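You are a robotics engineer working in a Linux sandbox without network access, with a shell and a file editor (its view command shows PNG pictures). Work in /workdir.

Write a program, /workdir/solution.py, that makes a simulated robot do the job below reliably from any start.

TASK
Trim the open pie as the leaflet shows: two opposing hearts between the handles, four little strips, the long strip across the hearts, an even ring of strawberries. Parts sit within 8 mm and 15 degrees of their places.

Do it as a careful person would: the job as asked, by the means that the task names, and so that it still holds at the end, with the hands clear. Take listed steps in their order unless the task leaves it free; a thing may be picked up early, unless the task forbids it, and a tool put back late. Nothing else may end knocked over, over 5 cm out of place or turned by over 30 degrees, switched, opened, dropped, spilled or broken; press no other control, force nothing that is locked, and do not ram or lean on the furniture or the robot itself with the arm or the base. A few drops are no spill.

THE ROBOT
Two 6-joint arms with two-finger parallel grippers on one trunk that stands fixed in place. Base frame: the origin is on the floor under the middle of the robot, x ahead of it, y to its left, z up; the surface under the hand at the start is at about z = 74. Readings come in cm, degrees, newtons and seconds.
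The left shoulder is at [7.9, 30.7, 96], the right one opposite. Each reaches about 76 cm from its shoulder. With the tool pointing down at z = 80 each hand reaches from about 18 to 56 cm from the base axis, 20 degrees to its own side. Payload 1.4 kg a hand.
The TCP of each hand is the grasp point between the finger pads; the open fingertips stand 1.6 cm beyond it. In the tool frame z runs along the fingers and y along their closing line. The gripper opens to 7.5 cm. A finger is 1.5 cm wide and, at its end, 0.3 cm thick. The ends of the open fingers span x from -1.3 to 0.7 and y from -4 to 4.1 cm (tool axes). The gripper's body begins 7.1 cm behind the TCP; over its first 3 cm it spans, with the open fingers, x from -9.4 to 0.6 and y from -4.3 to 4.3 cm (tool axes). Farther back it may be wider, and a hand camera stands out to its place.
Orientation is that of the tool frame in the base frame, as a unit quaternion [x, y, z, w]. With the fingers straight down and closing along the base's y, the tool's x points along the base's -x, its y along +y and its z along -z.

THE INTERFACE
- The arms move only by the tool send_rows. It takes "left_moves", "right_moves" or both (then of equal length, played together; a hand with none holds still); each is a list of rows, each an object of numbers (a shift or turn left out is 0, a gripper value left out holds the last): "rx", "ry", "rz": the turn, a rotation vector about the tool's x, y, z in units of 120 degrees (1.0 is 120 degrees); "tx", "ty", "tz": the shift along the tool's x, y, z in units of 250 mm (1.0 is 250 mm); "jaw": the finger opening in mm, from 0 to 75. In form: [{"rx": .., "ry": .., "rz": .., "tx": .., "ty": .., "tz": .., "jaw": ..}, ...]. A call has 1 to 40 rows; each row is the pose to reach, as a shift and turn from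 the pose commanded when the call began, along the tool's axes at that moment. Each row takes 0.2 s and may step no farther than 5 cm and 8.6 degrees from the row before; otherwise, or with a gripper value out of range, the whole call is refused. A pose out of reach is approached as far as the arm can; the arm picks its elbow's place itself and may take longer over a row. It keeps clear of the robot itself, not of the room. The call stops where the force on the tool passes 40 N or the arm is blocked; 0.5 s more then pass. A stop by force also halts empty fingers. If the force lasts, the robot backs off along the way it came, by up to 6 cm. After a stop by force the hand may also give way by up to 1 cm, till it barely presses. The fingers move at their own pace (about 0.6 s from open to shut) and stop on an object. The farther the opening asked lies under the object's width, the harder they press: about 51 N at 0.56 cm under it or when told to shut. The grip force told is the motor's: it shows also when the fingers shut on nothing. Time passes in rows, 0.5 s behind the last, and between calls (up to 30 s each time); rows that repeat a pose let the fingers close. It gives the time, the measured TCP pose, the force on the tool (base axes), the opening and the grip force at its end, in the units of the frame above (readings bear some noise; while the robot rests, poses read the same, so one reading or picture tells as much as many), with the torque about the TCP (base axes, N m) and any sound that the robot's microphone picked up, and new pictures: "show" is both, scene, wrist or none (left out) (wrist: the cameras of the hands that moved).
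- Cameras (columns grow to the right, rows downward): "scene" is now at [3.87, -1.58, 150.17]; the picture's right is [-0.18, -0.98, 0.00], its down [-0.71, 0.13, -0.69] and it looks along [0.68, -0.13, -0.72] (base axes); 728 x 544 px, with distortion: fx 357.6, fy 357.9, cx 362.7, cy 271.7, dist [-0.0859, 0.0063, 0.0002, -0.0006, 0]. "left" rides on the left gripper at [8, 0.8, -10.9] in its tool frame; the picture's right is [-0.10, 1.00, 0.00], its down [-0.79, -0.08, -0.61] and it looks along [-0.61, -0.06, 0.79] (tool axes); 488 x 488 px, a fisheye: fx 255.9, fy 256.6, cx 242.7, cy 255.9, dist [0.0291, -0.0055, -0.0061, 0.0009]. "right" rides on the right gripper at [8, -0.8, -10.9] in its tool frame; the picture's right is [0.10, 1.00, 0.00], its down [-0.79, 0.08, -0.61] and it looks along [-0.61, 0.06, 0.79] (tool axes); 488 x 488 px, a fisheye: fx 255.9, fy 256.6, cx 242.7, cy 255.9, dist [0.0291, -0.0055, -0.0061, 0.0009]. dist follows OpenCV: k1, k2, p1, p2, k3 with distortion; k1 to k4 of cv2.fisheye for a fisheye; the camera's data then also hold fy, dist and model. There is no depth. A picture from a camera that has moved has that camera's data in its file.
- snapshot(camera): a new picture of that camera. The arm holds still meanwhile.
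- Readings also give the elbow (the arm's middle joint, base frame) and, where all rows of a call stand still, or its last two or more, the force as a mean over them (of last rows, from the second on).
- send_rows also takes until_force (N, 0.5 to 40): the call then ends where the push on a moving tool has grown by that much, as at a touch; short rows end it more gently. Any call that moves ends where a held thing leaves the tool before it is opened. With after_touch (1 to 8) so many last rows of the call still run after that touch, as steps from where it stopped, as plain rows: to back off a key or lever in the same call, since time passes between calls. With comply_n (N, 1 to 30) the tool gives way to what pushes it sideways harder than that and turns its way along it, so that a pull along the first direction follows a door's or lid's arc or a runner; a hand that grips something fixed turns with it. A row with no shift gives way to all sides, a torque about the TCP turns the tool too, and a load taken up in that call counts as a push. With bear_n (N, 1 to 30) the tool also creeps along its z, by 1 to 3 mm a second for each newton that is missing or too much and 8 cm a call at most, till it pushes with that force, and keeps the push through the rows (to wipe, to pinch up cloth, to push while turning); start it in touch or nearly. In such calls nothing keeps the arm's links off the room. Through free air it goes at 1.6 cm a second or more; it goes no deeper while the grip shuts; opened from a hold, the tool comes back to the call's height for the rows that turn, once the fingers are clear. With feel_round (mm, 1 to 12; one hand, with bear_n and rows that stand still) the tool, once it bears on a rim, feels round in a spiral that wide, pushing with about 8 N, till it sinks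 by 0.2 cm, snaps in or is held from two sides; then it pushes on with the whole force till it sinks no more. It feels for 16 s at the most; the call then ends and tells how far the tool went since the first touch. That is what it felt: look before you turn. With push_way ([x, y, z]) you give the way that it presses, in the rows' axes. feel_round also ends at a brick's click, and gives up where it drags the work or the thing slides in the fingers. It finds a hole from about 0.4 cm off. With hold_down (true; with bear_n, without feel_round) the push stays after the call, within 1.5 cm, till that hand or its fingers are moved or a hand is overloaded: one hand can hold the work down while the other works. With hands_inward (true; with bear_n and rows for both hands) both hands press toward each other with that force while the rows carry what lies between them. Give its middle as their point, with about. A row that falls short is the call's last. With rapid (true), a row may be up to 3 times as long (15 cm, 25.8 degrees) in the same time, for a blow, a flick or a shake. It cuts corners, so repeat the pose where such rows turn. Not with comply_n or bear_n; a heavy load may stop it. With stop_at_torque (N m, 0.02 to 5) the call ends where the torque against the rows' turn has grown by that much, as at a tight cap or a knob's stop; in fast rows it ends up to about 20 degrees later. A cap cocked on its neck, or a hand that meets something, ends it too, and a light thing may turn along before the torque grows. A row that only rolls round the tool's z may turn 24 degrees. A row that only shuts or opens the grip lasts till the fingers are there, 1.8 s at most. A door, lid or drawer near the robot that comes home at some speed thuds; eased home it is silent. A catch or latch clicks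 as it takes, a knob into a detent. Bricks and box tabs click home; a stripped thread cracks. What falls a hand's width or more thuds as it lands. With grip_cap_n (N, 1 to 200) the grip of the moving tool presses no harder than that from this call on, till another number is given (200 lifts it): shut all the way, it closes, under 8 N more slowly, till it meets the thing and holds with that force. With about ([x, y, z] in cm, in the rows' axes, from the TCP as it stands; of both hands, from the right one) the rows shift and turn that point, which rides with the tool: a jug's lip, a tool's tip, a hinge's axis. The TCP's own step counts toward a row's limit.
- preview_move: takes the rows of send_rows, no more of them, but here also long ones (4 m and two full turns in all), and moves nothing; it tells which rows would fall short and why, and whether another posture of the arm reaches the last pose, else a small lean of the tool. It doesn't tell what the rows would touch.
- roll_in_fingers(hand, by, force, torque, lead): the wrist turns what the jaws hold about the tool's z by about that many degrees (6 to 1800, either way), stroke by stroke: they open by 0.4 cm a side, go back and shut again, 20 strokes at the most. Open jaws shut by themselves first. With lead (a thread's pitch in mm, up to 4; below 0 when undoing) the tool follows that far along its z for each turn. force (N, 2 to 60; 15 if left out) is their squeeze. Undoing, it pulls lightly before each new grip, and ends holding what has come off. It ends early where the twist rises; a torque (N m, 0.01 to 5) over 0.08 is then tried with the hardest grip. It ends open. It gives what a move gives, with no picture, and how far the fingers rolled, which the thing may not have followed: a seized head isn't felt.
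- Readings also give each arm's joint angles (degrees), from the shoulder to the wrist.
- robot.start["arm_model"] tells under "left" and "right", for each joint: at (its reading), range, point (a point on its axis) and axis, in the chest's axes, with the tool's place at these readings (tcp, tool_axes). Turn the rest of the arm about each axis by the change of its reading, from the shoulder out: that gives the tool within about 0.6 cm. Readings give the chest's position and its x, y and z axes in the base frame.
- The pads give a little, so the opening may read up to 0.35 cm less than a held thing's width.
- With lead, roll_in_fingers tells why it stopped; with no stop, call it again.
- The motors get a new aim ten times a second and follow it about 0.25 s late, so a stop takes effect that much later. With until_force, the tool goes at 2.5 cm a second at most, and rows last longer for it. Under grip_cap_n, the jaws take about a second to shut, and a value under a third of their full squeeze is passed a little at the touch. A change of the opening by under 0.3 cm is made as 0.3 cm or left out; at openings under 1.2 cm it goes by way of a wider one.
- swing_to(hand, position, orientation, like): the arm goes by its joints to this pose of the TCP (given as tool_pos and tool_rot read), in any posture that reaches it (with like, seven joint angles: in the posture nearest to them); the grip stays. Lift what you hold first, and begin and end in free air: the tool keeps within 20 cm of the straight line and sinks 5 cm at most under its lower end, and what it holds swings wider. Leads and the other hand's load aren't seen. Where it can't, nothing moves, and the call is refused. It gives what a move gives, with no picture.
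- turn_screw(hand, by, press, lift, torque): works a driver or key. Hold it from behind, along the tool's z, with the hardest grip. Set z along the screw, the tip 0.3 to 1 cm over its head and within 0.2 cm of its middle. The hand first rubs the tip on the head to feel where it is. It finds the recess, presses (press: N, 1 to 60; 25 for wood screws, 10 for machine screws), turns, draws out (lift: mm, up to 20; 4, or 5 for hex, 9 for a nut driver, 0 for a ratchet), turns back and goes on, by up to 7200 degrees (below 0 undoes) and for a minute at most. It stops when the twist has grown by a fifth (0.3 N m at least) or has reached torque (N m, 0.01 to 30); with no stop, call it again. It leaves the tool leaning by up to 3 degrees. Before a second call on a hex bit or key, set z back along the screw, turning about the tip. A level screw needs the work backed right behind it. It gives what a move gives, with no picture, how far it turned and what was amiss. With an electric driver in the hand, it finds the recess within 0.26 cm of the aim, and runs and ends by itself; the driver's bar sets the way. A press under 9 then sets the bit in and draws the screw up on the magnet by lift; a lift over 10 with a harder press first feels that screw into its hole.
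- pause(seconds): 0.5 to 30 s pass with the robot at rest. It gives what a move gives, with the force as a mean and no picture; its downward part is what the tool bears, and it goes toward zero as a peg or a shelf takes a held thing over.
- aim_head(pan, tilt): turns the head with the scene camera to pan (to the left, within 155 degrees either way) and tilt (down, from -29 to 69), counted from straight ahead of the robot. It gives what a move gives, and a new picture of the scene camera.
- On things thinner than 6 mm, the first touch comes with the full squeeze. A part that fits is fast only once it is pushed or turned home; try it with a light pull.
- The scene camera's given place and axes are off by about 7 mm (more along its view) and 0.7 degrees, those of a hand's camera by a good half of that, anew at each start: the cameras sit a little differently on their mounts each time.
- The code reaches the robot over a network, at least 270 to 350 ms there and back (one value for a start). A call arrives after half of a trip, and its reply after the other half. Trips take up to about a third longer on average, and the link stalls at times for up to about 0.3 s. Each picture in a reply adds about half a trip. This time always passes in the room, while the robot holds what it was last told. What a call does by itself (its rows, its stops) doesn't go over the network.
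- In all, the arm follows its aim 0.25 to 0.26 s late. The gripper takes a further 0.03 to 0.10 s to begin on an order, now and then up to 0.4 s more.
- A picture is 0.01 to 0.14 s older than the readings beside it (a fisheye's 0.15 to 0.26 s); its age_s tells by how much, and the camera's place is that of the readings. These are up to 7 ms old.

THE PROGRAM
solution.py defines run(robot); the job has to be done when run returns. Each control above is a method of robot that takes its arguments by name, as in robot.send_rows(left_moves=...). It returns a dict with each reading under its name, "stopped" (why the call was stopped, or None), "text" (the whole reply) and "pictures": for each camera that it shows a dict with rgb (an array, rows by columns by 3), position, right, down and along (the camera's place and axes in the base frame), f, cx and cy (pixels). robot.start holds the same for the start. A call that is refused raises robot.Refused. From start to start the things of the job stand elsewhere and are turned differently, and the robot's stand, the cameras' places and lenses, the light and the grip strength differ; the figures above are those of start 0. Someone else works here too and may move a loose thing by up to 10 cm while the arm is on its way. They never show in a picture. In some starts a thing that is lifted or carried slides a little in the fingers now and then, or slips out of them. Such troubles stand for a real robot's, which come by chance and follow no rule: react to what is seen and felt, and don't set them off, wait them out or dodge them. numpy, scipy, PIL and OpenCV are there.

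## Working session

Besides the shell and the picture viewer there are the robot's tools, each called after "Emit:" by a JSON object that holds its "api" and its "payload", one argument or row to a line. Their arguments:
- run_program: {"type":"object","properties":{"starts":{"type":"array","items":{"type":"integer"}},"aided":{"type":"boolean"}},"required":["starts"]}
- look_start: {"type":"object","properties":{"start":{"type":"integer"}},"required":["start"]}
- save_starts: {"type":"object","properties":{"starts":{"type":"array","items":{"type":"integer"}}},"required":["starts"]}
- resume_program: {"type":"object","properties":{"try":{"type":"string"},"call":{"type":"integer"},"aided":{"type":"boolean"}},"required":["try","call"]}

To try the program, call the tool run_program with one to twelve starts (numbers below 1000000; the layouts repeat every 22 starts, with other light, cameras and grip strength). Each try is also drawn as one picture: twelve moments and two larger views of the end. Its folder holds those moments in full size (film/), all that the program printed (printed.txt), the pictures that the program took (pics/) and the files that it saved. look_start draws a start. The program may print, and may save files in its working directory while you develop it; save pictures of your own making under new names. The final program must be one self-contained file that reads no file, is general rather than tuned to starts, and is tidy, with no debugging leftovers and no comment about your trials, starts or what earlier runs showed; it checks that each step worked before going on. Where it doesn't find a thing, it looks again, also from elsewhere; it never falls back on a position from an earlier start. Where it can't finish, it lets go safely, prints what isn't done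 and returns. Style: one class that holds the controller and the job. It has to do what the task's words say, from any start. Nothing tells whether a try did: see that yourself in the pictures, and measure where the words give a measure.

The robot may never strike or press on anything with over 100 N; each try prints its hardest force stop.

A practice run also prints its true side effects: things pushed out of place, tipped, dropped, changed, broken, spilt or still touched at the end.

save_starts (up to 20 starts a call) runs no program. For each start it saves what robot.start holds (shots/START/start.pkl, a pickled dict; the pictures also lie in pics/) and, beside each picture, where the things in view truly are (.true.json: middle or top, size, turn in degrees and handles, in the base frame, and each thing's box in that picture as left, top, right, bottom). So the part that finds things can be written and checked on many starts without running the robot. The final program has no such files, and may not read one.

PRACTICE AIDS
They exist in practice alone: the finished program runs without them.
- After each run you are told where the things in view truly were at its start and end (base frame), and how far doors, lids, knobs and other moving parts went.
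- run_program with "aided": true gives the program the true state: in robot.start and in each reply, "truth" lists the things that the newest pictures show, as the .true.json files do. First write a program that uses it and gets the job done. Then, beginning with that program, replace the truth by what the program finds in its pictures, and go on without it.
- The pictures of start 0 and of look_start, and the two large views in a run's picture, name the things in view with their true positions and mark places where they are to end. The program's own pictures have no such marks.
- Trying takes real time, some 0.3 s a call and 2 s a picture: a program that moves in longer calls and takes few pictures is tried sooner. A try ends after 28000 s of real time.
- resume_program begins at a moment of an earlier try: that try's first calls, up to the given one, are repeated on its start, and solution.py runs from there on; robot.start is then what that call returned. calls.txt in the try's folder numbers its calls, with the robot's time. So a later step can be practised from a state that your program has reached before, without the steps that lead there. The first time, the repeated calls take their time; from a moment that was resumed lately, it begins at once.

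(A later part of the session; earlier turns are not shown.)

```bash
cd /workdir && cat src/p2_see.py
```

```text
class PieTrimmer:
    def __init__(self, robot):
        self.robot, self.reading = robot, robot.start
        self.state, self.spread = np.zeros(0), np.zeros((0, 0))
        self.head = self.allot(HEAD_SPREAD)
        self.arms = {hand: self.new_arm(hand) for hand in HANDS}
        self.pie = self.new_thing("pie")
        self.parts = [self.new_thing(kind) for kind, *_ in DESIGN]
        self.tint, self.looks = {}, 0
        self.ground = np.full(MAP_SHAPE, TABLE, np.float32)
        self.table, self.clutter = np.ones(MAP_SHAPE, bool), np.zeros(MAP_SHAPE, bool)
        self.reserved = np.zeros(MAP_SHAPE, bool)

    # ---- What is known: the filter's state ----

    def allot(self, spread):
        slots = np.arange(len(spread)) + len(self.state)
        self.state = np.r_[self.state, np.zeros(len(spread))]
        self.spread = np.pad(self.spread, (0, len(spread)))
        self.spread[slots, slots] = np.square(spread)
        return slots

    def new_arm(self, hand):
        q = self.joints(hand)
        mount = inverse(shift(arm_base(hand)) @ forward(q)) @ self.told_pose(self.reading["pictures"][hand])
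        arm = Record(slots=self.allot(ARM_SPREAD), mount=mount, last_look=q, lean=0.0, command=q, in_step=False,
                     lag=FRICTION_LAG.copy(), sag=np.zeros(6), parked=False, held=None)
        self.state[arm.slots[SLACK]] = BACKLASH
        return arm

    def new_thing(self, kind):
        return Record(kind=kind, slots=self.allot(np.zeros(6)), origin=None, hand=None, seen=-1, lost=True,
                      sought=False, place=None, setbacks=0, doubts=0)

    def joints(self, hand):
        angles, side = self.reading[hand + "_joint angles"], SIDE[hand]
        return np.array([-side * angles[0], angles[1], angles[3] - ELBOW_KINK, angles[4] + ELBOW_KINK,
                         -side * (angles[5] - 90), -side * angles[6]])

    def jaw(self, hand):
        return self.reading[hand + "_gripper_width"]

    def arm_errors(self, hand, state):
        """Where the arm's base truly is, and by how much its joints truly differ from their readings."""
        arm = self.arms[hand]
        errors = state[..., arm.slots]
        offset = errors[..., OFFSET] + errors[..., LOCAL]
        offset[..., 0] -= errors[..., SLACK] * arm.lean
        return shift(arm_base(hand)) @ rigid(errors[..., STAND]), offset

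    def tool_pose(self, hand, q=None, state=None):
        base, offset = self.arm_errors(hand, self.state if state is None else state)
        return base @ forward((self.joints(hand) if q is None else q) + offset)

    def joints_for(self, hand, pose):
        base, offset = self.arm_errors(hand, self.state)
        return backward(inverse(base) @ pose) - offset

    @staticmethod
    def told_pose(picture):
        pose = shift(picture["position"])
        left, _, right = np.linalg.svd(np.transpose([picture[axis] for axis in ("right", "down", "along")]))
        pose[:3, :3] = left @ right
        return pose

    def camera_pose(self, view, state=None):
        state = self.state if state is None else state
        if view.camera == "scene":
            return self.told_pose(view.lens) @ rigid(state[..., self.head])
        arm = self.arms[view.camera]
        return self.tool_pose(view.camera, state=state) @ arm.mount @ rigid(state[..., arm.slots[MOUNT]])

    def local_pose(self, thing, state=None):
        """A thing's pose in the room, or in the hand that holds it."""
        if thing.kind == "fingers":
            return thing.origin
        error = rigid((self.state if state is None else state)[..., thing.slots])
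        pose = error @ thing.origin
        pose[..., :3, 3] = error[..., :3, 3] + thing.origin[:3, 3]
        return pose

    def pose(self, thing, state=None):
        pose = self.local_pose(thing, state)
        return self.tool_pose(thing.hand, state=state) @ pose if thing.hand else pose

    def position(self, thing):
        return self.pose(thing)[:3, 3]

    def suppose(self, thing, pose, spread, hand=None):
        """Forget where the thing was, and take it to be about here."""
        thing.origin, thing.hand = pose, hand
        self.state[thing.slots] = self.spread[thing.slots] = self.spread[:, thing.slots] = 0
        self.spread[thing.slots, thing.slots] = np.square(spread)

    def suppose_resting(self, thing, spot, yaw, lying=False, spread=(1.5, 30.0)):
        floor, doubt = self.floor_under(thing, spot)
        pose = resting_pose(thing.kind, spot, floor, yaw, LYING_TILT * lying)
        rock = 0.02 if thing is self.pie else 0.3 + 10 * doubt
        spin = 0.0 if thing.kind == "berry" and not lying else spread[1]
        self.suppose(thing, pose, [spread[0], spread[0], doubt, rock, rock, spin])

    def floor_under(self, thing, spot):
        """The height of what a thing at this spot rests on, and how sure that is."""
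        if thing is self.pie:
            return TABLE, 0.02
        if self.on_pie(spot):
            under = [other for other in self.resting() if other is not thing and other.kind == "heart"
                     and thing.kind == "long strip" and length(self.position(other)[:2] - spot[:2]) < 5]
            return FILLING + PASTRY_THICKNESS * bool(under), 0.08
        around = self.ground[cells(spot[:2] + circle(1.5, 8))]
        if np.ptp(around) == 0:
            return float(around[0]), 0.04
        return (TABLE + BOARD) / 2, 0.4

    def on_pie(self, spot):
        return self.pie.origin is not None and length(spot[:2] - self.position(self.pie)[:2]) < 12.0

    def resting(self):
        return [part for part in self.parts if part.origin is not None and not part.hand]

    def is_lying(self, thing):
        return thing.kind == "berry" and self.pose(thing)[Z, Z] < 0.8

    def yaw(self, thing, pose=None):
        pose = self.pose(thing) if pose is None else pose
        return bearing(pose[:3, Z] if thing.kind == "berry" and pose[Z, Z] < 0.8 else pose[:3, X])

    # ---- Seeing ----

    def make_view(self, camera, picture):
        """Turn a picture into colour fields, and mark what the hand itself hides."""
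        view = Record(camera=camera, lens=picture)
        image = cv2.GaussianBlur(np.asarray(picture["rgb"], np.float32), (0, 0), 0.8)
        view.hidden = np.ones(image.shape[:2], np.uint8)
        view.hidden[4:-4, 4:-4] = 0
        if camera != "scene":
            rows, columns = np.indices(view.hidden.shape)
            view.hidden[np.hypot(columns - picture["cx"], rows - picture["cy"]) > 1.08 * picture["f"]] = 1
        if camera not in self.tint:
            pixels = self.pixels(view, np.c_[(*combinations(np.arange(28, 76), np.arange(-70, 40)),
                                              np.full(48 * 110, TABLE))])
            colours = sample(image, pixels)[:, 0]
            grey = colours[(colours.min(1) > 50) & (np.ptp(colours, axis=1) < 0.22 * colours.max(1))]
            self.tint[camera] = np.median(grey / grey.mean(1, keepdims=True), 0) if len(grey) else np.ones(3)
        view.image = image / self.tint[camera].astype(np.float32)
        red, green, blue = np.moveaxis(view.image, -1, 0)
        redness = (red - green) / (red + green + 8)
        cream = np.clip(((green - blue) / (green + blue + 30) - 0.2 * np.maximum(redness, 0)) / 0.085, 0, 1)
        ripe = 1.15 * np.log(np.maximum(red - green, 17) + 10) + 2.35 * np.maximum((red - blue) / (red + blue + 8), 0.45)
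        view.fields = {"ripe": cv2.morphologyEx(ripe - 4.85, cv2.MORPH_CLOSE, disc(2)), "red": np.clip(redness / 0.45, 0, 1), "cream": cream,
                       "pale": np.clip((0.38 - redness) / 0.3, 0, 1), "filling": np.clip((redness - 0.12) / 0.4, 0, 1),
                       "blue": np.clip((blue - red) / (blue + red + 20) / 0.065, 0, 1),
                       "dark": -np.log(red + 12) / 0.7, "bright": np.log(red + 12) / 0.3}
        return view

    def pixels(self, view, points):
        return project(view.lens, apply(inverse(self.camera_pose(view)), points))

    def hide_hand(self, view):
        jaw, tool = self.jaw(view.camera), self.tool_pose(view.camera)
        for solid in (*fingers(FINGER_END, jaw), *fingers(FINGER_ROOT, jaw), PALM, MOTOR):
            fill_hull(view.hidden, self.pixels(view, apply(tool, solid)), 1, rim=3)

    def silhouettes(self, view, things, rim):
        mask = np.zeros_like(view.hidden)
        into_camera = inverse(self.camera_pose(view))
        for thing in things:
            points = apply(into_camera @ self.pose(thing), SHAPES[thing.kind])
            if unit(points.mean(0))[Z] > 0.1:
                fill_hull(mask, project(view.lens, points), 1, rim)
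        return mask

    def crust_mask(self, view):
        mask, pie = self.silhouettes(view, [self.pie], 1), self.pose(self.pie)
        filling = filling_outline((inverse(pie) @ self.camera_pose(view))[:3, 3])[0] * [0.97, 0.97, 1]
        fill_hull(mask, self.pixels(view, apply(pie, filling)), 0)
        return mask

    def edges_of(self, view, thing, eye):
        """The outlines of a thing that can be followed: points, normals, colour fields and model error."""
        if thing.kind == "pie":
            return [(*filling_outline(eye), ["filling"], 0.08), (*handles_outline(eye), ["blue"], 0.06)]
        if thing.kind == "fingers":
            pairs = [outline(finger, eye, 70) for finger in fingers(FINGER_END, self.jaw(view.camera))]
            return [(points[points[:, Z] > -0.5], normals[points[:, Z] > -0.5], ["dark"], 0.03)
                    for points, normals in pairs]
        points, normals = outline(self.arms[thing.hand].held.shape if thing.hand else SHAPES[thing.kind], eye, 40)
        real = (thing.kind != "heart") | (abs(points[:, X]) > 0.9) | (points[:, Y] < 0)
        if thing.kind == "berry":
            return [(points, normals, *((["ripe"], 0.12) if self.is_on_pie(thing) else (["red", "ripe"], 0.035)))]
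        return [(points[real], normals[real], ["pale", "cream"], 0.035)]

    def fit(self, view, thing):
        """Pull a thing's outline onto the edges in a view. Gives the filter's update and how well it fits."""
        camera_slots = self.head if view.camera == "scene" else self.arms[view.camera].slots
        slots = thing.slots if thing.hand and thing.kind != "fingers" else np.r_[camera_slots, thing.slots]
        prior = self.spread[np.ix_(slots, slots)]
        nudges = np.zeros((len(slots) + 1, len(self.state)))
        nudges[np.arange(len(slots)) + 1, slots] = 1e-3
        others = [other for other in self.parts if other is not thing and not other.lost]
        covered = self.silhouettes(view, others, 2) | view.hidden
        if thing.kind in PINCHES and not self.pie.lost:
            covered |= self.crust_mask(view)
        behind_pie = covered | self.silhouettes(view, [self.pie] * (thing is not self.pie and not self.pie.lost), 2)
        change, reach, focal = np.zeros(len(slots)), None, view.lens["f"]
        result = Record(shown=0.0, misfit=1.0, surprise=0.0, gain=None)
        for rounds_left in range(12, 0, -1):
            states = self.state + nudges
            states[:, slots] += change
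            poses = self.pose(thing, states)
            relative = inverse(self.camera_pose(view, states)) @ poses
            if unit(relative[0, :3, 3])[Z] < 0.2:
                return result
            found, total, shown = [], 0, 0
            for points, normals, fields, error in self.edges_of(view, thing, inverse(relative[0])[:3, 3]):
                if not len(points):
                    continue
                seen_at = apply(relative, points)
                normals = normals @ relative[0, :3, :3].T
                pixels = project(view.lens, seen_at[0])
                across = unit(project(view.lens, seen_at[0] + 0.01 * normals) - pixels)
                scale = focal / length(seen_at[0])
                slope = 1e3 * np.einsum("nkj,kj->kn", seen_at[1:] - seen_at[0], normals) * scale[:, None]
                if reach is None:
                    reach = np.clip(2 + 2.5 * np.sqrt(np.sum(slope @ prior * slope, 1).mean()), 4, 70)
                offset, good = find_edges([view.fields[name] for name in fields], pixels, across, reach)
                low = apply(poses[0], points)[:, Z] < FILLING - 0.5
                free = [np.where(low, sample(behind_pie, at, 1)[:, 0], sample(covered, at, 1)[:, 0]) == 0
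                        for at in (pixels, pixels + offset[:, None] * across)]
                total, shown = total + len(points), shown + free[0].sum()
                miss = np.sum(rays(view.lens, pixels + offset[:, None] * across) * normals, 1) * focal
                found.append(np.c_[miss, np.hypot(0.3, error * scale), slope][good & free[0] & free[1]])
            found = np.vstack(found)
            result.shown = shown / total
            if len(found) < 8:
                return Record(shown=result.shown, misfit=1.0, surprise=0.0, gain=None)
            miss, noise, slope = found[:, 0], found[:, 1], found[:, 2:]
            weight = 1 / (1 + (miss / np.maximum(reach / 2, 2 * noise)) ** 2) ** 2 / noise ** 2
            weight *= min(1.0, (30 if thing is self.pie else 12) / shown)
            weights = np.diag(weight) - np.outer(weight, weight) / (weight.sum() + 4.0)
            information = slope.T @ weights @ slope
            solver = np.linalg.inv(np.eye(len(slots)) + information @ prior)
            gain = solver @ slope.T @ weights @ (miss + slope @ change)
            step, change = slope @ (prior @ gain - change), prior @ gain
            if reach <= 3 and (abs(step).max() < 0.3 or rounds_left == 1):
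                break
            reach = max(3.0, min(0.65 * reach, 3.0 * 1.6 ** (rounds_left - 3)))
        miss = miss - step
        miss -= np.clip(np.median(miss), -1, 1)
        result.misfit = (np.minimum((miss / (3 * noise)) ** 2, 1).sum() + shown - len(miss)) / shown
        result.surprise, result.slots = gain @ prior @ gain, slots
        result.gain, result.shrink = gain, solver @ information
        return result

    def accept(self, thing, fit):
        link = self.spread[:, fit.slots]
        self.state += link @ fit.gain
        self.spread -= link @ fit.shrink @ link.T
        self.spread = (self.spread + self.spread.T) / 2
        thing.seen, thing.lost, thing.sought, thing.doubts = self.looks, False, False, 0

    def try_guess(self, view, thing, guess):
        self.suppose_resting(thing, *guess, spread=(2.0, 12.0) if thing is self.pie else (0.6, 25.0))
        return self.fit(view, thing)

    def best_guess(self, view, thing, spot):
        """The resting pose (spot, yaw, lying) near a spot in which a thing fits a view best, and its misfit."""
        if thing.kind == "berry":
            in_ring = self.on_pie(spot) and any(length(self.goals(index)[0, :2, 3] - spot[:2]) < 0.9 for index in RING)
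            guesses = [(spot, 0.0, False)] + [(spot, yaw, True) for yaw in range(0, 360, 45) if not in_ring]
        else:
            count = {"heart": 10, "little strip": 5, "long strip": 12, "pie": 12}[thing.kind]
            guesses = [(spot, yaw, False) for yaw in np.arange(count) * SYMMETRY[thing.kind] / count]
        before, scores = (self.state.copy(), self.spread.copy(), thing.origin), []
        for guess in guesses:
            fit = self.try_guess(view, thing, guess)
            scores.append(fit.misfit + 0.04 * guess[2] + (fit.shown < 0.45))
        self.state, self.spread, thing.origin = before
        return Record(guess=guesses[np.argmin(scores)], misfit=min(scores))

    def adopt(self, view, thing, guess):
        before = None if thing.origin is None else self.pose(thing)
        fit = self.try_guess(view, thing, guess)
        if fit.gain is not None:
            self.accept(thing, fit)
        if thing is self.pie and before is not None:
            self.take_along(before)

    def take_along(self, before):
        """The pie has moved from this pose, and with it all that lies on it."""
        after = min(alike("pie", self.pose(self.pie)), key=lambda pose: -pose[:3, X] @ before[:3, X])
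        self.pie.origin = self.pie.origin @ inverse(self.pose(self.pie)) @ after
        for part in self.resting():
            if length(self.position(part)[:2] - before[:2, 3]) < 12.0:
                self.suppose(part, after @ inverse(before) @ self.pose(part), [0.3, 0.3, 0.08, 1.0, 1.0, 2.0])

    def follow(self, view, thing):
        """Check a thing at the place where it is believed to be. A part on the pie is given one more chance."""
        fit = self.fit(view, thing)
        good = fit.shown > 0.3 and fit.misfit < 0.45 and fit.surprise < 25
        eye = self.camera_pose(view)[:3, 3]
        distance = length(self.position(thing) - eye)
        near = distance < 36 and (eye[Z] - FILLING > 0.42 * distance or not self.is_on_pie(thing))
        gone = fit.shown > 0.6 and (near or view.camera == "scene") and (fit.misfit > 0.6 or fit.surprise > 25)
        settled = thing is not self.pie and self.is_on_pie(thing) and not thing.lost
        thing.doubts += gone
        vague = not good or thing.kind == "berry" and fit.misfit > 0.12
        if near and fit.shown > 0.6 and (thing.doubts > 1 if settled else vague):
            best = self.best_guess(view, thing, self.position(thing))
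            if best.misfit < (0.6 * fit.misfit if good else 0.3) and not self.is_taken(thing, best.guess[0]):
                return self.adopt(view, thing, best.guess)
        if good:
            self.accept(thing, fit)
        elif gone and thing.doubts > settled:
            thing.lost = True

    def follow_held(self, view, hand):
        """See how the thing sits in the fingers; it may have slid."""
        held = self.arms[hand].held
        for spread, misfit in ((SEATED, 0.25), (SLID, 0.3)):
            self.suppose(held.thing, held.seat, spread, hand)
            fit = self.fit(view, held.thing)
            if fit.misfit < misfit and fit.surprise < 12:
                self.accept(held.thing, fit)
                held.seat = self.local_pose(held.thing) if spread is SLID else held.seat
                return
        self.suppose(held.thing, held.seat, SEATED, hand)

    def is_taken(self, thing, spot):
        return any(other is not thing and other.kind == thing.kind and not other.lost
                   and length(self.position(other)[:2] - spot[:2]) < 1.5 for other in self.resting())

    def candidates(self, view, kind):
        """Spots where a patch of the kind's colour and size shows that no known thing accounts for."""
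        known = [thing for thing in self.parts if not thing.lost and kind != "pie"]
        mask = view.fields["red" if kind in ("berry", "pie") else "cream"] > 0.55
        if kind == "berry" and not self.pie.lost:
            filling = mask & (self.silhouettes(view, [self.pie], 2) > 0)
            fallen = any(part.lost and part.origin is not None and part.kind == kind for part in self.parts)
            level = np.median(view.fields["ripe"][filling]) + 0.6 if fallen and filling.any() else np.inf
            mask &= ~filling | (view.fields["ripe"] > level)
        mask &= (view.hidden == 0) & (self.silhouettes(view, known, 2) == 0)
        mask = cv2.morphologyEx(mask.astype(np.uint8), cv2.MORPH_OPEN, disc(1))
        mask = cv2.morphologyEx(mask, cv2.MORPH_CLOSE, disc(1))
        count, labels, stats, middles = cv2.connectedComponentsWithStats(mask)
        least, most = {"heart": (7, 26), "little strip": (2, 9), "long strip": (6, 22),
                       "berry": (2.5, 24), "pie": (100, 480)}[kind]
        camera, spots = self.camera_pose(view), []
        for label in np.flatnonzero(stats[1:, cv2.CC_STAT_AREA] > 15) + 1:
            pixels = middles[label][None]
            if kind == "berry":
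                depth = ndimage.gaussian_filter(ndimage.distance_transform_edt(labels == label), 1.0)
                tops = (depth == ndimage.maximum_filter(depth, 5)) & (depth > 0.7 * depth.max())
                pixels = np.argwhere(tops)[:4, ::-1]
            for ray in rays(view.lens, pixels) @ camera[:3, :3].T:
                if ray[Z] > -0.2:
                    continue
                upper, lower = (camera[:3, 3] + ray * (height - camera[Z, 3]) / ray[Z]
                                for height in (FILLING + 0.4, BOARD + (0.9 if kind == "berry" else 0.4)))
                spot = upper if kind == "pie" or self.on_pie(upper) else lower
                area = stats[label, cv2.CC_STAT_AREA] * (length(spot - camera[:3, 3]) / view.lens["f"]) ** 2
                by_table = self.table[cells(spot[:2] + circle(8.0))].any() and not self.clutter[cells(spot)]
                if least < area < most and by_table and min(self.reaches(spot)) < 81:
                    spots.append(spot)
        return spots

    def discover(self, view, kind):
        """Give the lost things of a kind the unexplained patches that fit best."""
        lost = [thing for thing in (self.pie, *self.parts) if thing.kind == kind and thing.lost and not thing.hand]
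        finds = [self.best_guess(view, lost[0], spot) for spot in (self.candidates(view, kind) if lost else [])]
        for find in sorted(finds, key=lambda find: find.misfit):
            spot = find.guess[0]
            lost.sort(key=lambda thing: 15 if thing.origin is None else length(self.position(thing) - spot))
            if lost and find.misfit < 0.35 and not self.is_taken(lost[0], spot):
                self.adopt(view, lost.pop(0), find.guess)

    def study(self, view):
        """Bring everything that is known up to date with a view."""
        self.looks += 1
        if view.camera != "scene":
            arm, q = self.arms[view.camera], self.joints(view.camera)
            kept, slots = 0.93 * np.exp(-length(q - arm.last_look) / 50), arm.slots[LOCAL]
            arm.last_look = q
            self.state[slots] *= kept
            self.spread[slots] *= kept
            self.spread[:, slots] *= kept
            self.spread[slots, slots] += (1 - kept ** 2) * LOCAL_SPREAD ** 2
            if not arm.held:
                tips = Record(kind="fingers", slots=np.zeros(0, int), origin=np.eye(4), hand=view.camera)
                fit = self.fit(view, tips)
                if fit.misfit < 0.4:
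                    self.accept(tips, fit)
            self.hide_hand(view)
            if arm.held:
                self.follow_held(view, view.camera)
        if self.pie.origin is not None:
            self.follow(view, self.pie)
        self.discover(view, "pie")
        middle = self.camera_pose(view)[:3, 3]
        for thing in sorted(self.resting(), key=lambda part: length(self.position(part) - middle)):
            self.follow(view, thing)
        for kind in ("long strip", "heart", "little strip", "berry"):
            self.discover(view, kind)

    def map_table(self, view):
        """Map the table's top, the two boards on it, and whatever else stands there."""
        rows, columns = np.indices(MAP_SHAPE).reshape(2, -1)
        points = np.c_[np.c_[rows, columns] * CELL + MAP_CORNER, np.full(len(rows), BOARD)]
        pixels = self.pixels(view, points).reshape(MAP_SHAPE + (2,))
        image = np.log(cv2.GaussianBlur(view.image, (0, 0), 1.2) + 10)
        rough = np.hypot(cv2.Sobel(image, -1, 1, 0), cv2.Sobel(image, -1, 0, 1)).max(2) / 8
        plain = (rough < 0.022) & (np.ptp(image, axis=2) < 0.17) & (view.hidden == 0)
        bare = patches_of(sample(plain.astype(np.uint8), pixels), 1.5)
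        brightness, (rows, columns) = sample(image[..., 1], pixels), np.nonzero(bare[0])
        accounted = np.any([patch for patch in bare if np.median(brightness[patch] - brightness[bare[0]].mean()) > -0.45
                            and rows.mean() <= np.nonzero(patch)[0].mean()
                            and columns.min() - 10 / CELL < np.nonzero(patch)[1].mean() < columns.max() + 10 / CELL],
                           0).astype(np.uint8)
        table, filling = np.zeros_like(accounted), patches_of(sample(view.fields["red"], pixels) > 0.6, 3.0)[0]
        fill_hull(table, np.argwhere(accounted)[:, ::-1], 1)
        fill_hull(accounted, np.argwhere(filling)[:, ::-1], 1, rim=int(6 / CELL))
        self.table, self.ground[:] = table > 0, TABLE
        for field in (image.min(2) / 0.2, view.fields["red"] / 0.4):
            corners = find_board(sample(field, pixels))
            fill_hull(self.ground, corners, BOARD)
            fill_hull(accounted, corners, 1, rim=int(3 / CELL))
        unknown = (self.table & (accounted == 0)).astype(np.uint8)
        self.clutter = cv2.morphologyEx(unknown, cv2.MORPH_OPEN, disc(5.5 / CELL)) > 0
```

```bash
cd /workdir && cat src/p3_move.py src/p4_plan.py
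```

```text
    # ---- Moving ----

    def call(self, control, **arguments):
        """Use one of the robot's controls, and keep its readings."""
        before = {hand: self.joints(hand)[0] for hand in HANDS}
        self.reading = getattr(self.robot, control)(**arguments)
        for hand, arm in self.arms.items():
            arm.lean = np.clip(arm.lean + (self.joints(hand)[0] - before[hand]) / BACKLASH, -1, 1)

    def swing(self, hand, q):
        """Go by the robot's own means. After that it is known which pose the next rows count from."""
        pose = shift(arm_base(hand)) @ forward(q)
        self.call("swing_to", hand=hand, position=pose[:3, 3].tolist(),
                  orientation=Rotation.from_matrix(pose[:3, :3]).as_quat().tolist())
        self.arms[hand].command, self.arms[hand].in_step = q, not self.reading["stopped"]

    def with_lead(self, hand, path, push):
        """What to ask of the joints so that they follow a path in spite of their friction and of a push
        that the tool is to exert. Also gives the way in which each joint moves last, if it clearly does."""
        arm, steps = self.arms[hand], np.diff(path, axis=0)
        ways = np.sign(steps) * (abs(steps) > 0.002) * (np.ptp(path, axis=0) > 0.08)
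        ways[0] = ways[1]
        levers = (forward(path[-1] + np.eye(6))[:, :3, 3] - forward(path[-1])[:3, 3]) * np.degrees(0.01)
        middle = arm.sag + levers @ push / STIFFNESS
        lead, last, asked = arm.command - path[0], np.zeros(6), []
        for q, way in zip(path[1:], ways):
            last = np.where(way == 0, last, way)
            wanted = np.where(last == 0, np.clip(lead, middle - arm.lag, middle + arm.lag), middle + last * arm.lag)
            lead = lead + np.clip(wanted - lead, -0.75, 0.75)
            asked.append(q + lead)
        return np.array(asked), last * (last * (path[-1] - path[len(path) // 2]) > 0.1)

    def send(self, paths, jaw=None, look=False, pace=1.0, pushes=None):
        """Lead the arms along paths of joint readings, easing in and out."""
        paths = {hand: np.vstack([self.joints(hand), path]) for hand, path in paths.items()}
        steps = np.array([unrigid(inverse(forward(path[:-1])) @ forward(path[1:])) for path in paths.values()])
        turns = np.array([abs(np.diff(path, axis=0)).max(1) for path in paths.values()])
        effort = np.max([length(steps[..., :3]) / 2.8, length(steps[..., 3:]) / 5.8, turns / 8.0], (0, 1)) / pace
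        run = np.r_[0, np.cumsum(effort + 1e-6)]
        legs = int(run[-1] / 20) + 1
        count = int(run[-1] / legs) + 3
        speed = np.r_[0, 0, np.minimum(np.minimum(np.arange(count), np.arange(count)[::-1]) + 1, 3), 0]
        for leg in range(legs):
            pictured = look and leg == legs - 1
            at = (leg + np.cumsum(np.r_[speed, [0] * pictured]) / speed.sum()) * run[-1] / legs
            moves, asked, ways = {}, {}, {}
            for hand, path in paths.items():
                part = np.transpose([np.interp(at, run, joint) for joint in path.T])
                asked[hand], ways[hand] = self.with_lead(hand, part, pushes[hand] if pushes else np.zeros(3))
                rows = unrigid(inverse(forward(self.arms[hand].command)) @ forward(asked[hand])) / ROW_UNITS
                grip = {} if jaw is None else {"jaw": 10.0 * jaw}
                moves[hand + "_moves"] = [dict(zip(ROW_KEYS, row.tolist()), **grip) for row in rows]
            self.call("send_rows", **moves, show="wrist" if pictured else "none")
            for hand in paths:
                self.note_arrival(hand, asked[hand][-1], ways[hand] * (pushes is None))
            if self.mishap():
                raise Trouble(self.mishap())
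        for hand in paths if look else ():
            self.study(self.make_view(hand, self.reading["pictures"][hand]))

    def mishap(self):
        return self.reading["stopped"] or "out of reach" in self.reading["text"] and "a pose was out of reach"

    def note_arrival(self, hand, asked, way):
        """Keep track of the commanded pose, and learn how far the joints trail it."""
        arm, q = self.arms[hand], self.joints(hand)
        arm.command, arm.parked = asked, False
        if self.mishap():
            arm.command, arm.in_step = q + arm.sag, False
        elif q[2] > 20:
            error = np.clip(asked - q - arm.sag - way * arm.lag, -0.4, 0.4) * (way != 0)
            arm.sag += 0.2 * error
            arm.lag = np.clip(arm.lag + 0.1 * error * way, 0.5 * FRICTION_LAG, 2.5 * FRICTION_LAG)

    def set_jaw(self, hand, *openings):
        """Ask for these openings in turn, 0.2 s apart."""
        rows = [{"jaw": 10.0 * min(opening, 7.5)} for opening in (*openings, openings[-1])]
        self.call("send_rows", **{hand + "_moves": rows}, show="none")
        self.note_arrival(hand, self.arms[hand].command, np.zeros(6))

    def feels_grip(self, hand, least):
        """Whether the fingers press with this force. Where one reading leaves a doubt, up to three are taken."""
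        forces = [self.reading[hand + "_grip_force"]]
        while len(forces) < 3 and abs(np.mean(forces) - least) < 0.3:
            self.call("pause", seconds=0.5)
            forces.append(self.reading[hand + "_grip_force"])
        return np.mean(forces) > least

    def pinch(self, hand, hold, least):
        """Take hold of soft food: one shortest step from just beside it, and from a little nearer if that is loose.

        Fingers that are held back from the opening asked press on, so that order is taken back while they move.
        """
        for attempt in range(5):
            if attempt:
                self.set_jaw(hand, hold.jaw)
            self.set_jaw(hand, hold.width + JAW_STEP - 0.03 - 0.08 * attempt)
            start = self.jaw(hand)
            self.set_jaw(hand, start - JAW_STEP - 0.02, max(start - JAW_STEP / 2, NARROW))
            self.call("pause", seconds=0.5)
            if self.feels_grip(hand, least):
                reached = self.jaw(hand)
                self.set_jaw(hand, reached + 0.045 if reached < NARROW - 0.14 else max(reached + 0.09, NARROW))
                return True
        return False

    def line(self, hand, pose):
        """The joints' path for a straight move to a pose."""
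        start, parts = self.tool_pose(hand), np.linspace(0, 1, 9)[1:, None]
        path = self.joints_for(hand, start @ rigid(parts * unrigid(inverse(start) @ pose)))
        swivel = path[-1, 0] - self.joints(hand)[0]
        path[:, 0] += parts[:, 0] * BACKLASH * (np.sign(swivel) - self.arms[hand].lean) * (abs(swivel) > 0.08)
        return np.clip(path, JOINT_LOW - 2, JOINT_HIGH + 2)

    def reach(self, hand, pose, **options):
        self.send({hand: self.line(hand, pose)}, pace=0.5, **options)

    def settle(self, hand, pose):
        """Go straight to a pose, and make up for what the joints fall short by."""
        for within in (0.18, 0.2, 0.25, 0.3):
            self.reach(hand, pose)
            miss = self.tool_pose(hand)[:3, 3] - pose[:3, 3]
            if length(miss) < within:
                break
        if length(miss / [0.6, 0.6, 1.0]) > 1:
            raise Trouble("the hand fell short of its aim")

    def come_down(self, hand, target, above):
        """Stop just short of a pose until the hand's camera confirms the aim, then go down to it."""
        for _ in range(3):
            self.reach(hand, backed(target(), above), look=True)
            if length(self.tool_pose(hand)[:2, 3] - backed(target(), above)[:2, 3]) < 0.4:
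                break
        self.settle(hand, target())

    def hover(self, hand, pose, **options):
        self.travel(hand, self.joints_for(hand, backed(pose, HOVER)), look=True, **options)

    def rise(self, hand, **options):
        self.reach(hand, backed(self.tool_pose(hand), HOVER), **options)

    def travel(self, hand, q, **options):
        """Go to other joint readings, in an arc that is high enough to clear what lies between."""
        arm = self.arms[hand]
        if not arm.in_step:
            with contextlib.suppress(self.robot.Refused):
                self.swing(hand, self.joints(hand))
        points = np.vstack(hand_points(max(self.jaw(hand), options.get("jaw", 0.0))))
        if arm.held:
            points = np.vstack([points, apply(arm.held.seat, SHAPES[arm.held.thing.kind])])
        heights, parts = self.heights()[-1], np.linspace(0, 1, 25)[1:, None]
        straight = self.joints(hand) + parts * (np.clip(q, JOINT_LOW, JOINT_HIGH) - self.joints(hand))
        arc = np.minimum(1.5 * np.sin(np.pi * parts), 1) * [0, -1, 0, 0, 0, 0]

        def risk(lift):
            room = clearance(apply(self.tool_pose(hand, straight + lift * arc), points), heights)
            return np.sum(np.maximum(2.0 - room, 0) ** 2) + 0.3 * lift

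        self.send({hand: straight + min((0, 2, 4, 7, 10, 14, 19, 25), key=risk) * arc}, **options)

    def park(self, hands=HANDS):
        for hand in hands:
            arm, q = self.arms[hand], PARKED * [SIDE[hand], 1, 1, 1, 1, 1]
            if self.looks == 0:
                self.swing(hand, q)
            elif not arm.parked:
                self.travel(hand, q)
            arm.parked = True

    def make_way_for(self, hand):
        self.park(other for other in HANDS if other != hand)

    # ---- Looking about ----

    def survey(self, pan, tilt):
        self.park()
        self.call("aim_head", pan=pan, tilt=tilt)
        self.spread[self.head, self.head] += (0.15 * HEAD_SPREAD) ** 2
        view = self.make_view("scene", self.reading["pictures"]["scene"])
        self.study(view)
        return view

    def look_at(self, hand, spot, twist=0.0):
        """Take a close picture of a spot from a safe height."""
        aside, tilt, distance = combinations([0, -20, 20, -45, 45], np.arange(-20, 55, 7), [10, 13, 16, 20, 25, 32, 40])
        heading = bearing(spot - arm_base(hand)) + twist + aside
        tools = shift(spot) @ hand_turn(heading, tilt) @ shift(np.c_[0 * tilt - 1.5, 0 * tilt, -distance])
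        costs = self.awkwardness(hand, tools) + distance / 8 + abs(aside) / 40
        costs[clearance(apply(tools, np.vstack(hand_points(4.0))), np.maximum(self.heights()[-1], CRUST)) < 4] = np.inf
        if np.isfinite(costs.min()):
            self.make_way_for(hand)
            self.travel(hand, self.joints_for(hand, tools[np.argmin(costs)]), jaw=5.0, look=True)

    @staticmethod
    def reaches(spots):
        """How far out each arm has to reach for these spots."""
        return [length((spots - arm_base(hand))[..., :2]) for hand in HANDS]

    def nearer_hand(self, spot):
        return HANDS[np.argmin(self.reaches(spot))]

    def look_closely(self, things, twists=(0.0, 40.0)):
        for thing in [thing for thing in things if thing.origin is not None][:3]:
            for twist in twists:
                self.look_at(self.nearer_hand(self.position(thing)), self.position(thing), twist)

    def missing(self):
        return [thing for thing in (self.pie, *self.parts) if thing.lost]

    def search(self):
        """Seek the lost things: where they were last, then from the head, then all over the table."""
        self.look_closely(self.missing(), twists=[0.0])
        for aim in HEAD_AIMS:
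            if self.missing():
                self.survey(*aim)
        self.look_closely(self.missing(), twists=[45.0, -45.0])
        for y, x in zip(*combinations(np.arange(-70.0, 45.0, 22.0), [40.0, 62.0])):
            spot = np.array([x, y, BOARD])
            if self.missing() and self.table[cells(spot)]:
                self.look_at(self.nearer_hand(spot), spot)
        for thing in self.missing():
            thing.sought = True

    def keep_track(self):
        """Whatever has gone missing may now be in the way, so it is sought at once."""
        if not all(thing.sought for thing in self.missing()):
            self.search()

    def get_bearings(self):
        """Map the table, and let each hand's camera see the things from several sides to learn its errors."""
        self.park()
        self.call("aim_head", pan=HEAD_AIMS[0][0], tilt=HEAD_AIMS[0][1])
        view = self.make_view("scene", self.reading["pictures"]["scene"])
        self.map_table(view)
        self.study(view)
        if self.pie.lost:
            self.search()
        if self.pie.lost:
            raise Trouble("the pie was not found")
        for hand in HANDS:
            spots = [self.position(self.pie) + [0, 0, FILLING - TABLE]]
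            others = [self.position(part) for part in self.resting() if self.nearer_hand(self.position(part)) == hand]
            for twist in (0.0, 45.0, -45.0, 0.0, 30.0):
                self.look_at(hand, spots[-1], twist)
                spots.append(max(others + spots[:1], key=lambda spot: length(spot - np.array(spots)).min()))
        self.map_table(self.survey(*HEAD_AIMS[0]))

    # ---- Planning ----

    def heights(self, without=(), only=None):
        """Maps of how high things stand, each grown by one of the MARGINS."""
        heights = np.where(self.clutter, np.float32(CLUTTER), self.ground) if only is None else 0 * self.ground
        if only is None and self.pie.origin is not None:
            pie = self.pose(self.pie)
            for shape, top in ((HANDLE_SHAPES[0], HANDLE), (HANDLE_SHAPES[1], HANDLE), (SHAPES["pie"], CRUST),
                               (revolved([(0.0, 11.4)], 48), CRUST - 0.4), (revolved([(0.0, 11.0)], 48), FILLING)):
                draw(heights, apply(pie, shape), top)
        parts = [part for part in (self.resting() if only is None else only) if part not in without and not part.lost]
        for points in sorted((apply(self.pose(part), SHAPES[part.kind]) for part in parts), key=lambda p: p[:, Z].max()):
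            draw(heights, points, points[:, Z].max())
        return [cv2.dilate(heights, disc(margin / CELL)) for margin in MARGINS]

    def awkwardness(self, hand, tools):
        """A cost for each tool pose, from the joints' nearness to their ends; infinite if out of reach."""
        q = self.joints_for(hand, tools)
        room = np.minimum(q - JOINT_LOW, JOINT_HIGH - q)
        room[..., 2] = np.minimum(room[..., 2], q[..., 2] + self.arm_errors(hand, self.state)[1][2] - STRAIGHTEST - 0.1)
        tilt = np.degrees(np.arccos(np.clip(-tools[..., Z, Z], -1, 1)))
        costs = 1.5 * np.sum(np.maximum(1 - room / JOINT_COMFORT, 0) ** 2, -1) + (tilt / 45) ** 2 + (q[..., 5] / 180) ** 2
        platform = length(np.maximum(apply(tools, HAND_CORNERS)[..., ::2] - PLATFORM_EDGE, 0)).min(-1) - PLATFORM_ROOM
        return np.where(np.minimum(room.min(-1), platform) > 0, costs + np.maximum(1 - platform / 3, 0), np.inf)

    def pose_costs(self, hand, tools, jaw, maps):
        """How hard it is for the hand to come down to each of these poses; infinite where it can't."""
        costs = self.awkwardness(hand, tools)
        able = np.isfinite(costs)
        if able.any():
            ends, body = (apply(tools[able], points) for points in hand_points(jaw))
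            blocked = (clearance(ends, maps[0]) < -0.1) | (clearance(body, maps[2]) < 0.25)
            tight = (0.7 * (clearance(ends, maps[1]) < -0.1) + 0.2 * (clearance(ends, maps[2]) < -0.1)
                     + np.maximum(1.5 - clearance(body, maps[2]), 0))
            above = np.minimum(self.awkwardness(hand, backed(tools[able], HOVER)),
                               self.awkwardness(hand, backed(tools[able], HOVER / 2)) + 2.0)
            costs[able] = np.where(blocked, np.inf, np.maximum(costs[able], above) + tight)
        return costs

    def hold_costs(self, hand, holds, poses, maps):
        """The cost of each hold for each of a thing's poses."""
        return np.array([hold.cost + self.pose_costs(hand, poses @ hold.tool, hold.jaw, maps) for hold in holds])

    def free_spots(self, thing, lean):
        """Poses in which a thing could be put down for a while: by spot, by turn, and all those alike."""
        taken = self.heights(without=[thing])[0] > BOARD + 0.1
        edges = cv2.morphologyEx(self.ground, cv2.MORPH_GRADIENT, disc(1)) > 0
        room = CELL * ndimage.distance_transform_edt(self.table & ~taken & ~self.reserved)
        level = CELL * ndimage.distance_transform_edt(~edges)
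        size = length(SHAPES[thing.kind][:, :2]).max()
        spots = np.c_[tuple(combinations(np.arange(31.0, 62.0, 3.5), np.arange(-58.0, 45.0, 3.5)))]
        spots = spots[(room[cells(spots)] > size + 2.8) & (level[cells(spots)] > size + 1.0)]
        spots = spots[np.argsort(length(spots - self.position(thing)[:2]))][::len(spots) // 60 + 1]
        yaws = np.arange(0, 360 if lean else SYMMETRY[thing.kind], 15.0)
        poses = np.array([resting_pose(thing.kind, spot, self.ground[cells(spot)], yaws, lean) for spot in spots])
        poses = poses.reshape(-1, 4, 4)
        return poses[:, None] if lean else alike(thing.kind, poses)

    def plan(self, thing, goals, relay=False, holds=None):
        """The best move that brings a thing to one of the goals or, with relay, to a spot on the way there."""
        lying = self.is_lying(thing)
        holds, maps = holds or holds_for(thing.kind, lying), self.heights(without=[thing])
        starts, ends = alike(thing.kind, self.pose(thing)), goals[None]
        take = {hand: self.hold_costs(hand, holds, starts, maps) for hand in HANDS}
        if not goals.size or not np.isfinite(list(take.values())).any():
            return None
        if relay:
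            ends = self.free_spots(thing, LYING_TILT * lying)
        put = {hand: np.full((len(holds),) + ends.shape[:2], np.inf) for hand in HANDS}
        onward = np.full(len(ends), np.inf if relay else 0.0)
        for hand in HANDS if ends.size else ():
            finish = self.hold_costs(hand, holds, goals, maps).min(1) if relay else np.full(len(holds), np.inf)
            useful = np.flatnonzero(np.isfinite(np.minimum(take[hand].min(1), finish)))
            if len(useful):
                put[hand][useful] = self.hold_costs(hand, [holds[k] for k in useful], ends, maps)
            onward = np.minimum(onward, (put[hand].min(2) + finish[:, None]).min(0) + RELAY_COST)
        outlying = np.min(self.reaches(ends[..., :3, 3]), 0) - 46.0
        carry = 0.015 * length(ends[..., :3, 3] - self.position(thing)) + 0.06 * np.maximum(outlying, 0)
        variety = min(thing.setbacks, 3) * np.random.default_rng(thing.setbacks).random(len(holds))
        best = None
        for hand in HANDS if ends.size else ():
            costs = (take[hand].min(1) + variety)[:, None, None] + put[hand] + onward[:, None] + carry
            k, end, like = np.unravel_index(np.argmin(costs), costs.shape)
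            if np.isfinite(costs[k, end, like]) and (best is None or costs[k, end, like] + thing.setbacks < best.cost):
                best = Record(thing=thing, hand=hand, hold=holds[k], start=starts[np.argmin(take[hand][k])],
                              goal=ends[end, like], cost=costs[k, end, like] + thing.setbacks)
        return best

    def best_move(self, things, goals_of):
        """The easiest move that brings one of the things to its goals, or nearer to them."""
        moves = [self.plan(thing, goals_of(thing)) for thing in things]
        cheapest = min((move.cost for move in moves if move), default=np.inf)
        for thing in sorted(things, key=lambda thing: thing.setbacks) if cheapest > RELAY_COST + 2 else ():
            moves.append(self.plan(thing, goals_of(thing), relay=True))
            if moves[-1]:
                break
        return min(filter(None, moves), key=lambda move: move.cost, default=None)

    def plan_stroke(self, berry):
        """The best way to draw a far berry nearer, with the side of the shut fingers laid on its top."""
        spot, points = self.position(berry), apply(self.pose(berry), SHAPES["berry"])
        hand, top = self.nearer_hand(spot), points[points[:, Z] > points[:, Z].max() - 0.05].mean(0)
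        aside, tilt, side, beyond, stroke = combinations(np.arange(-30, 31, 5), [66, 69, 72], [-1, 1],
                                                         [0.7, 1.2, 2.0], [2.5, 5.0])
        heading, maps = bearing(spot - arm_base(hand)) + aside, self.heights(without=[berry])
        tools = (shift(top) @ hand_turn(heading, tilt, 90.0 * side)
                 @ shift(np.c_[0 * side + 0.1, side * (0.3 + 0.26 * beyond), beyond - 1.6]))
        ways = shift(-stroke[:, None] * turn(Z, heading)[:, :3, X])
        costs = np.maximum(*(self.pose_costs(hand, poses, 0.0, maps) for poses in (tools, ways @ tools)))
        costs[clearance(apply(ways, points), maps[0]) < -0.3] = np.inf
        costs += abs(aside) / 20 - beyond - stroke / 2
        best = np.argmin(costs)
        if np.isfinite(costs[best]):
            return Record(thing=berry, hand=hand, hold=None, tool=shift(-spot) @ tools[best], way=ways[best])
        return None

    def move_aside(self, things):
        """The easiest move that takes one of the things to a free spot; for a berry any hold will do."""
        for thing in sorted(things, key=lambda thing: (thing.setbacks, self.position(thing)[X])):
            spots = self.free_spots(thing, LYING_TILT * self.is_lying(thing)).reshape(-1, 4, 4)
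            move = self.plan(thing, spots)
            if move is None and thing.kind == "berry":
                holds = rough_holds(self.is_lying(thing))
                costs = self.hold_costs(self.nearer_hand(self.position(thing)), holds,
                                        alike("berry", self.pose(thing)), self.heights(without=[thing]))
                move = self.plan(thing, spots, holds=[holds[k] for k in np.argsort(costs.min(1))[:20]])
            if move:
                return move
        return None
```

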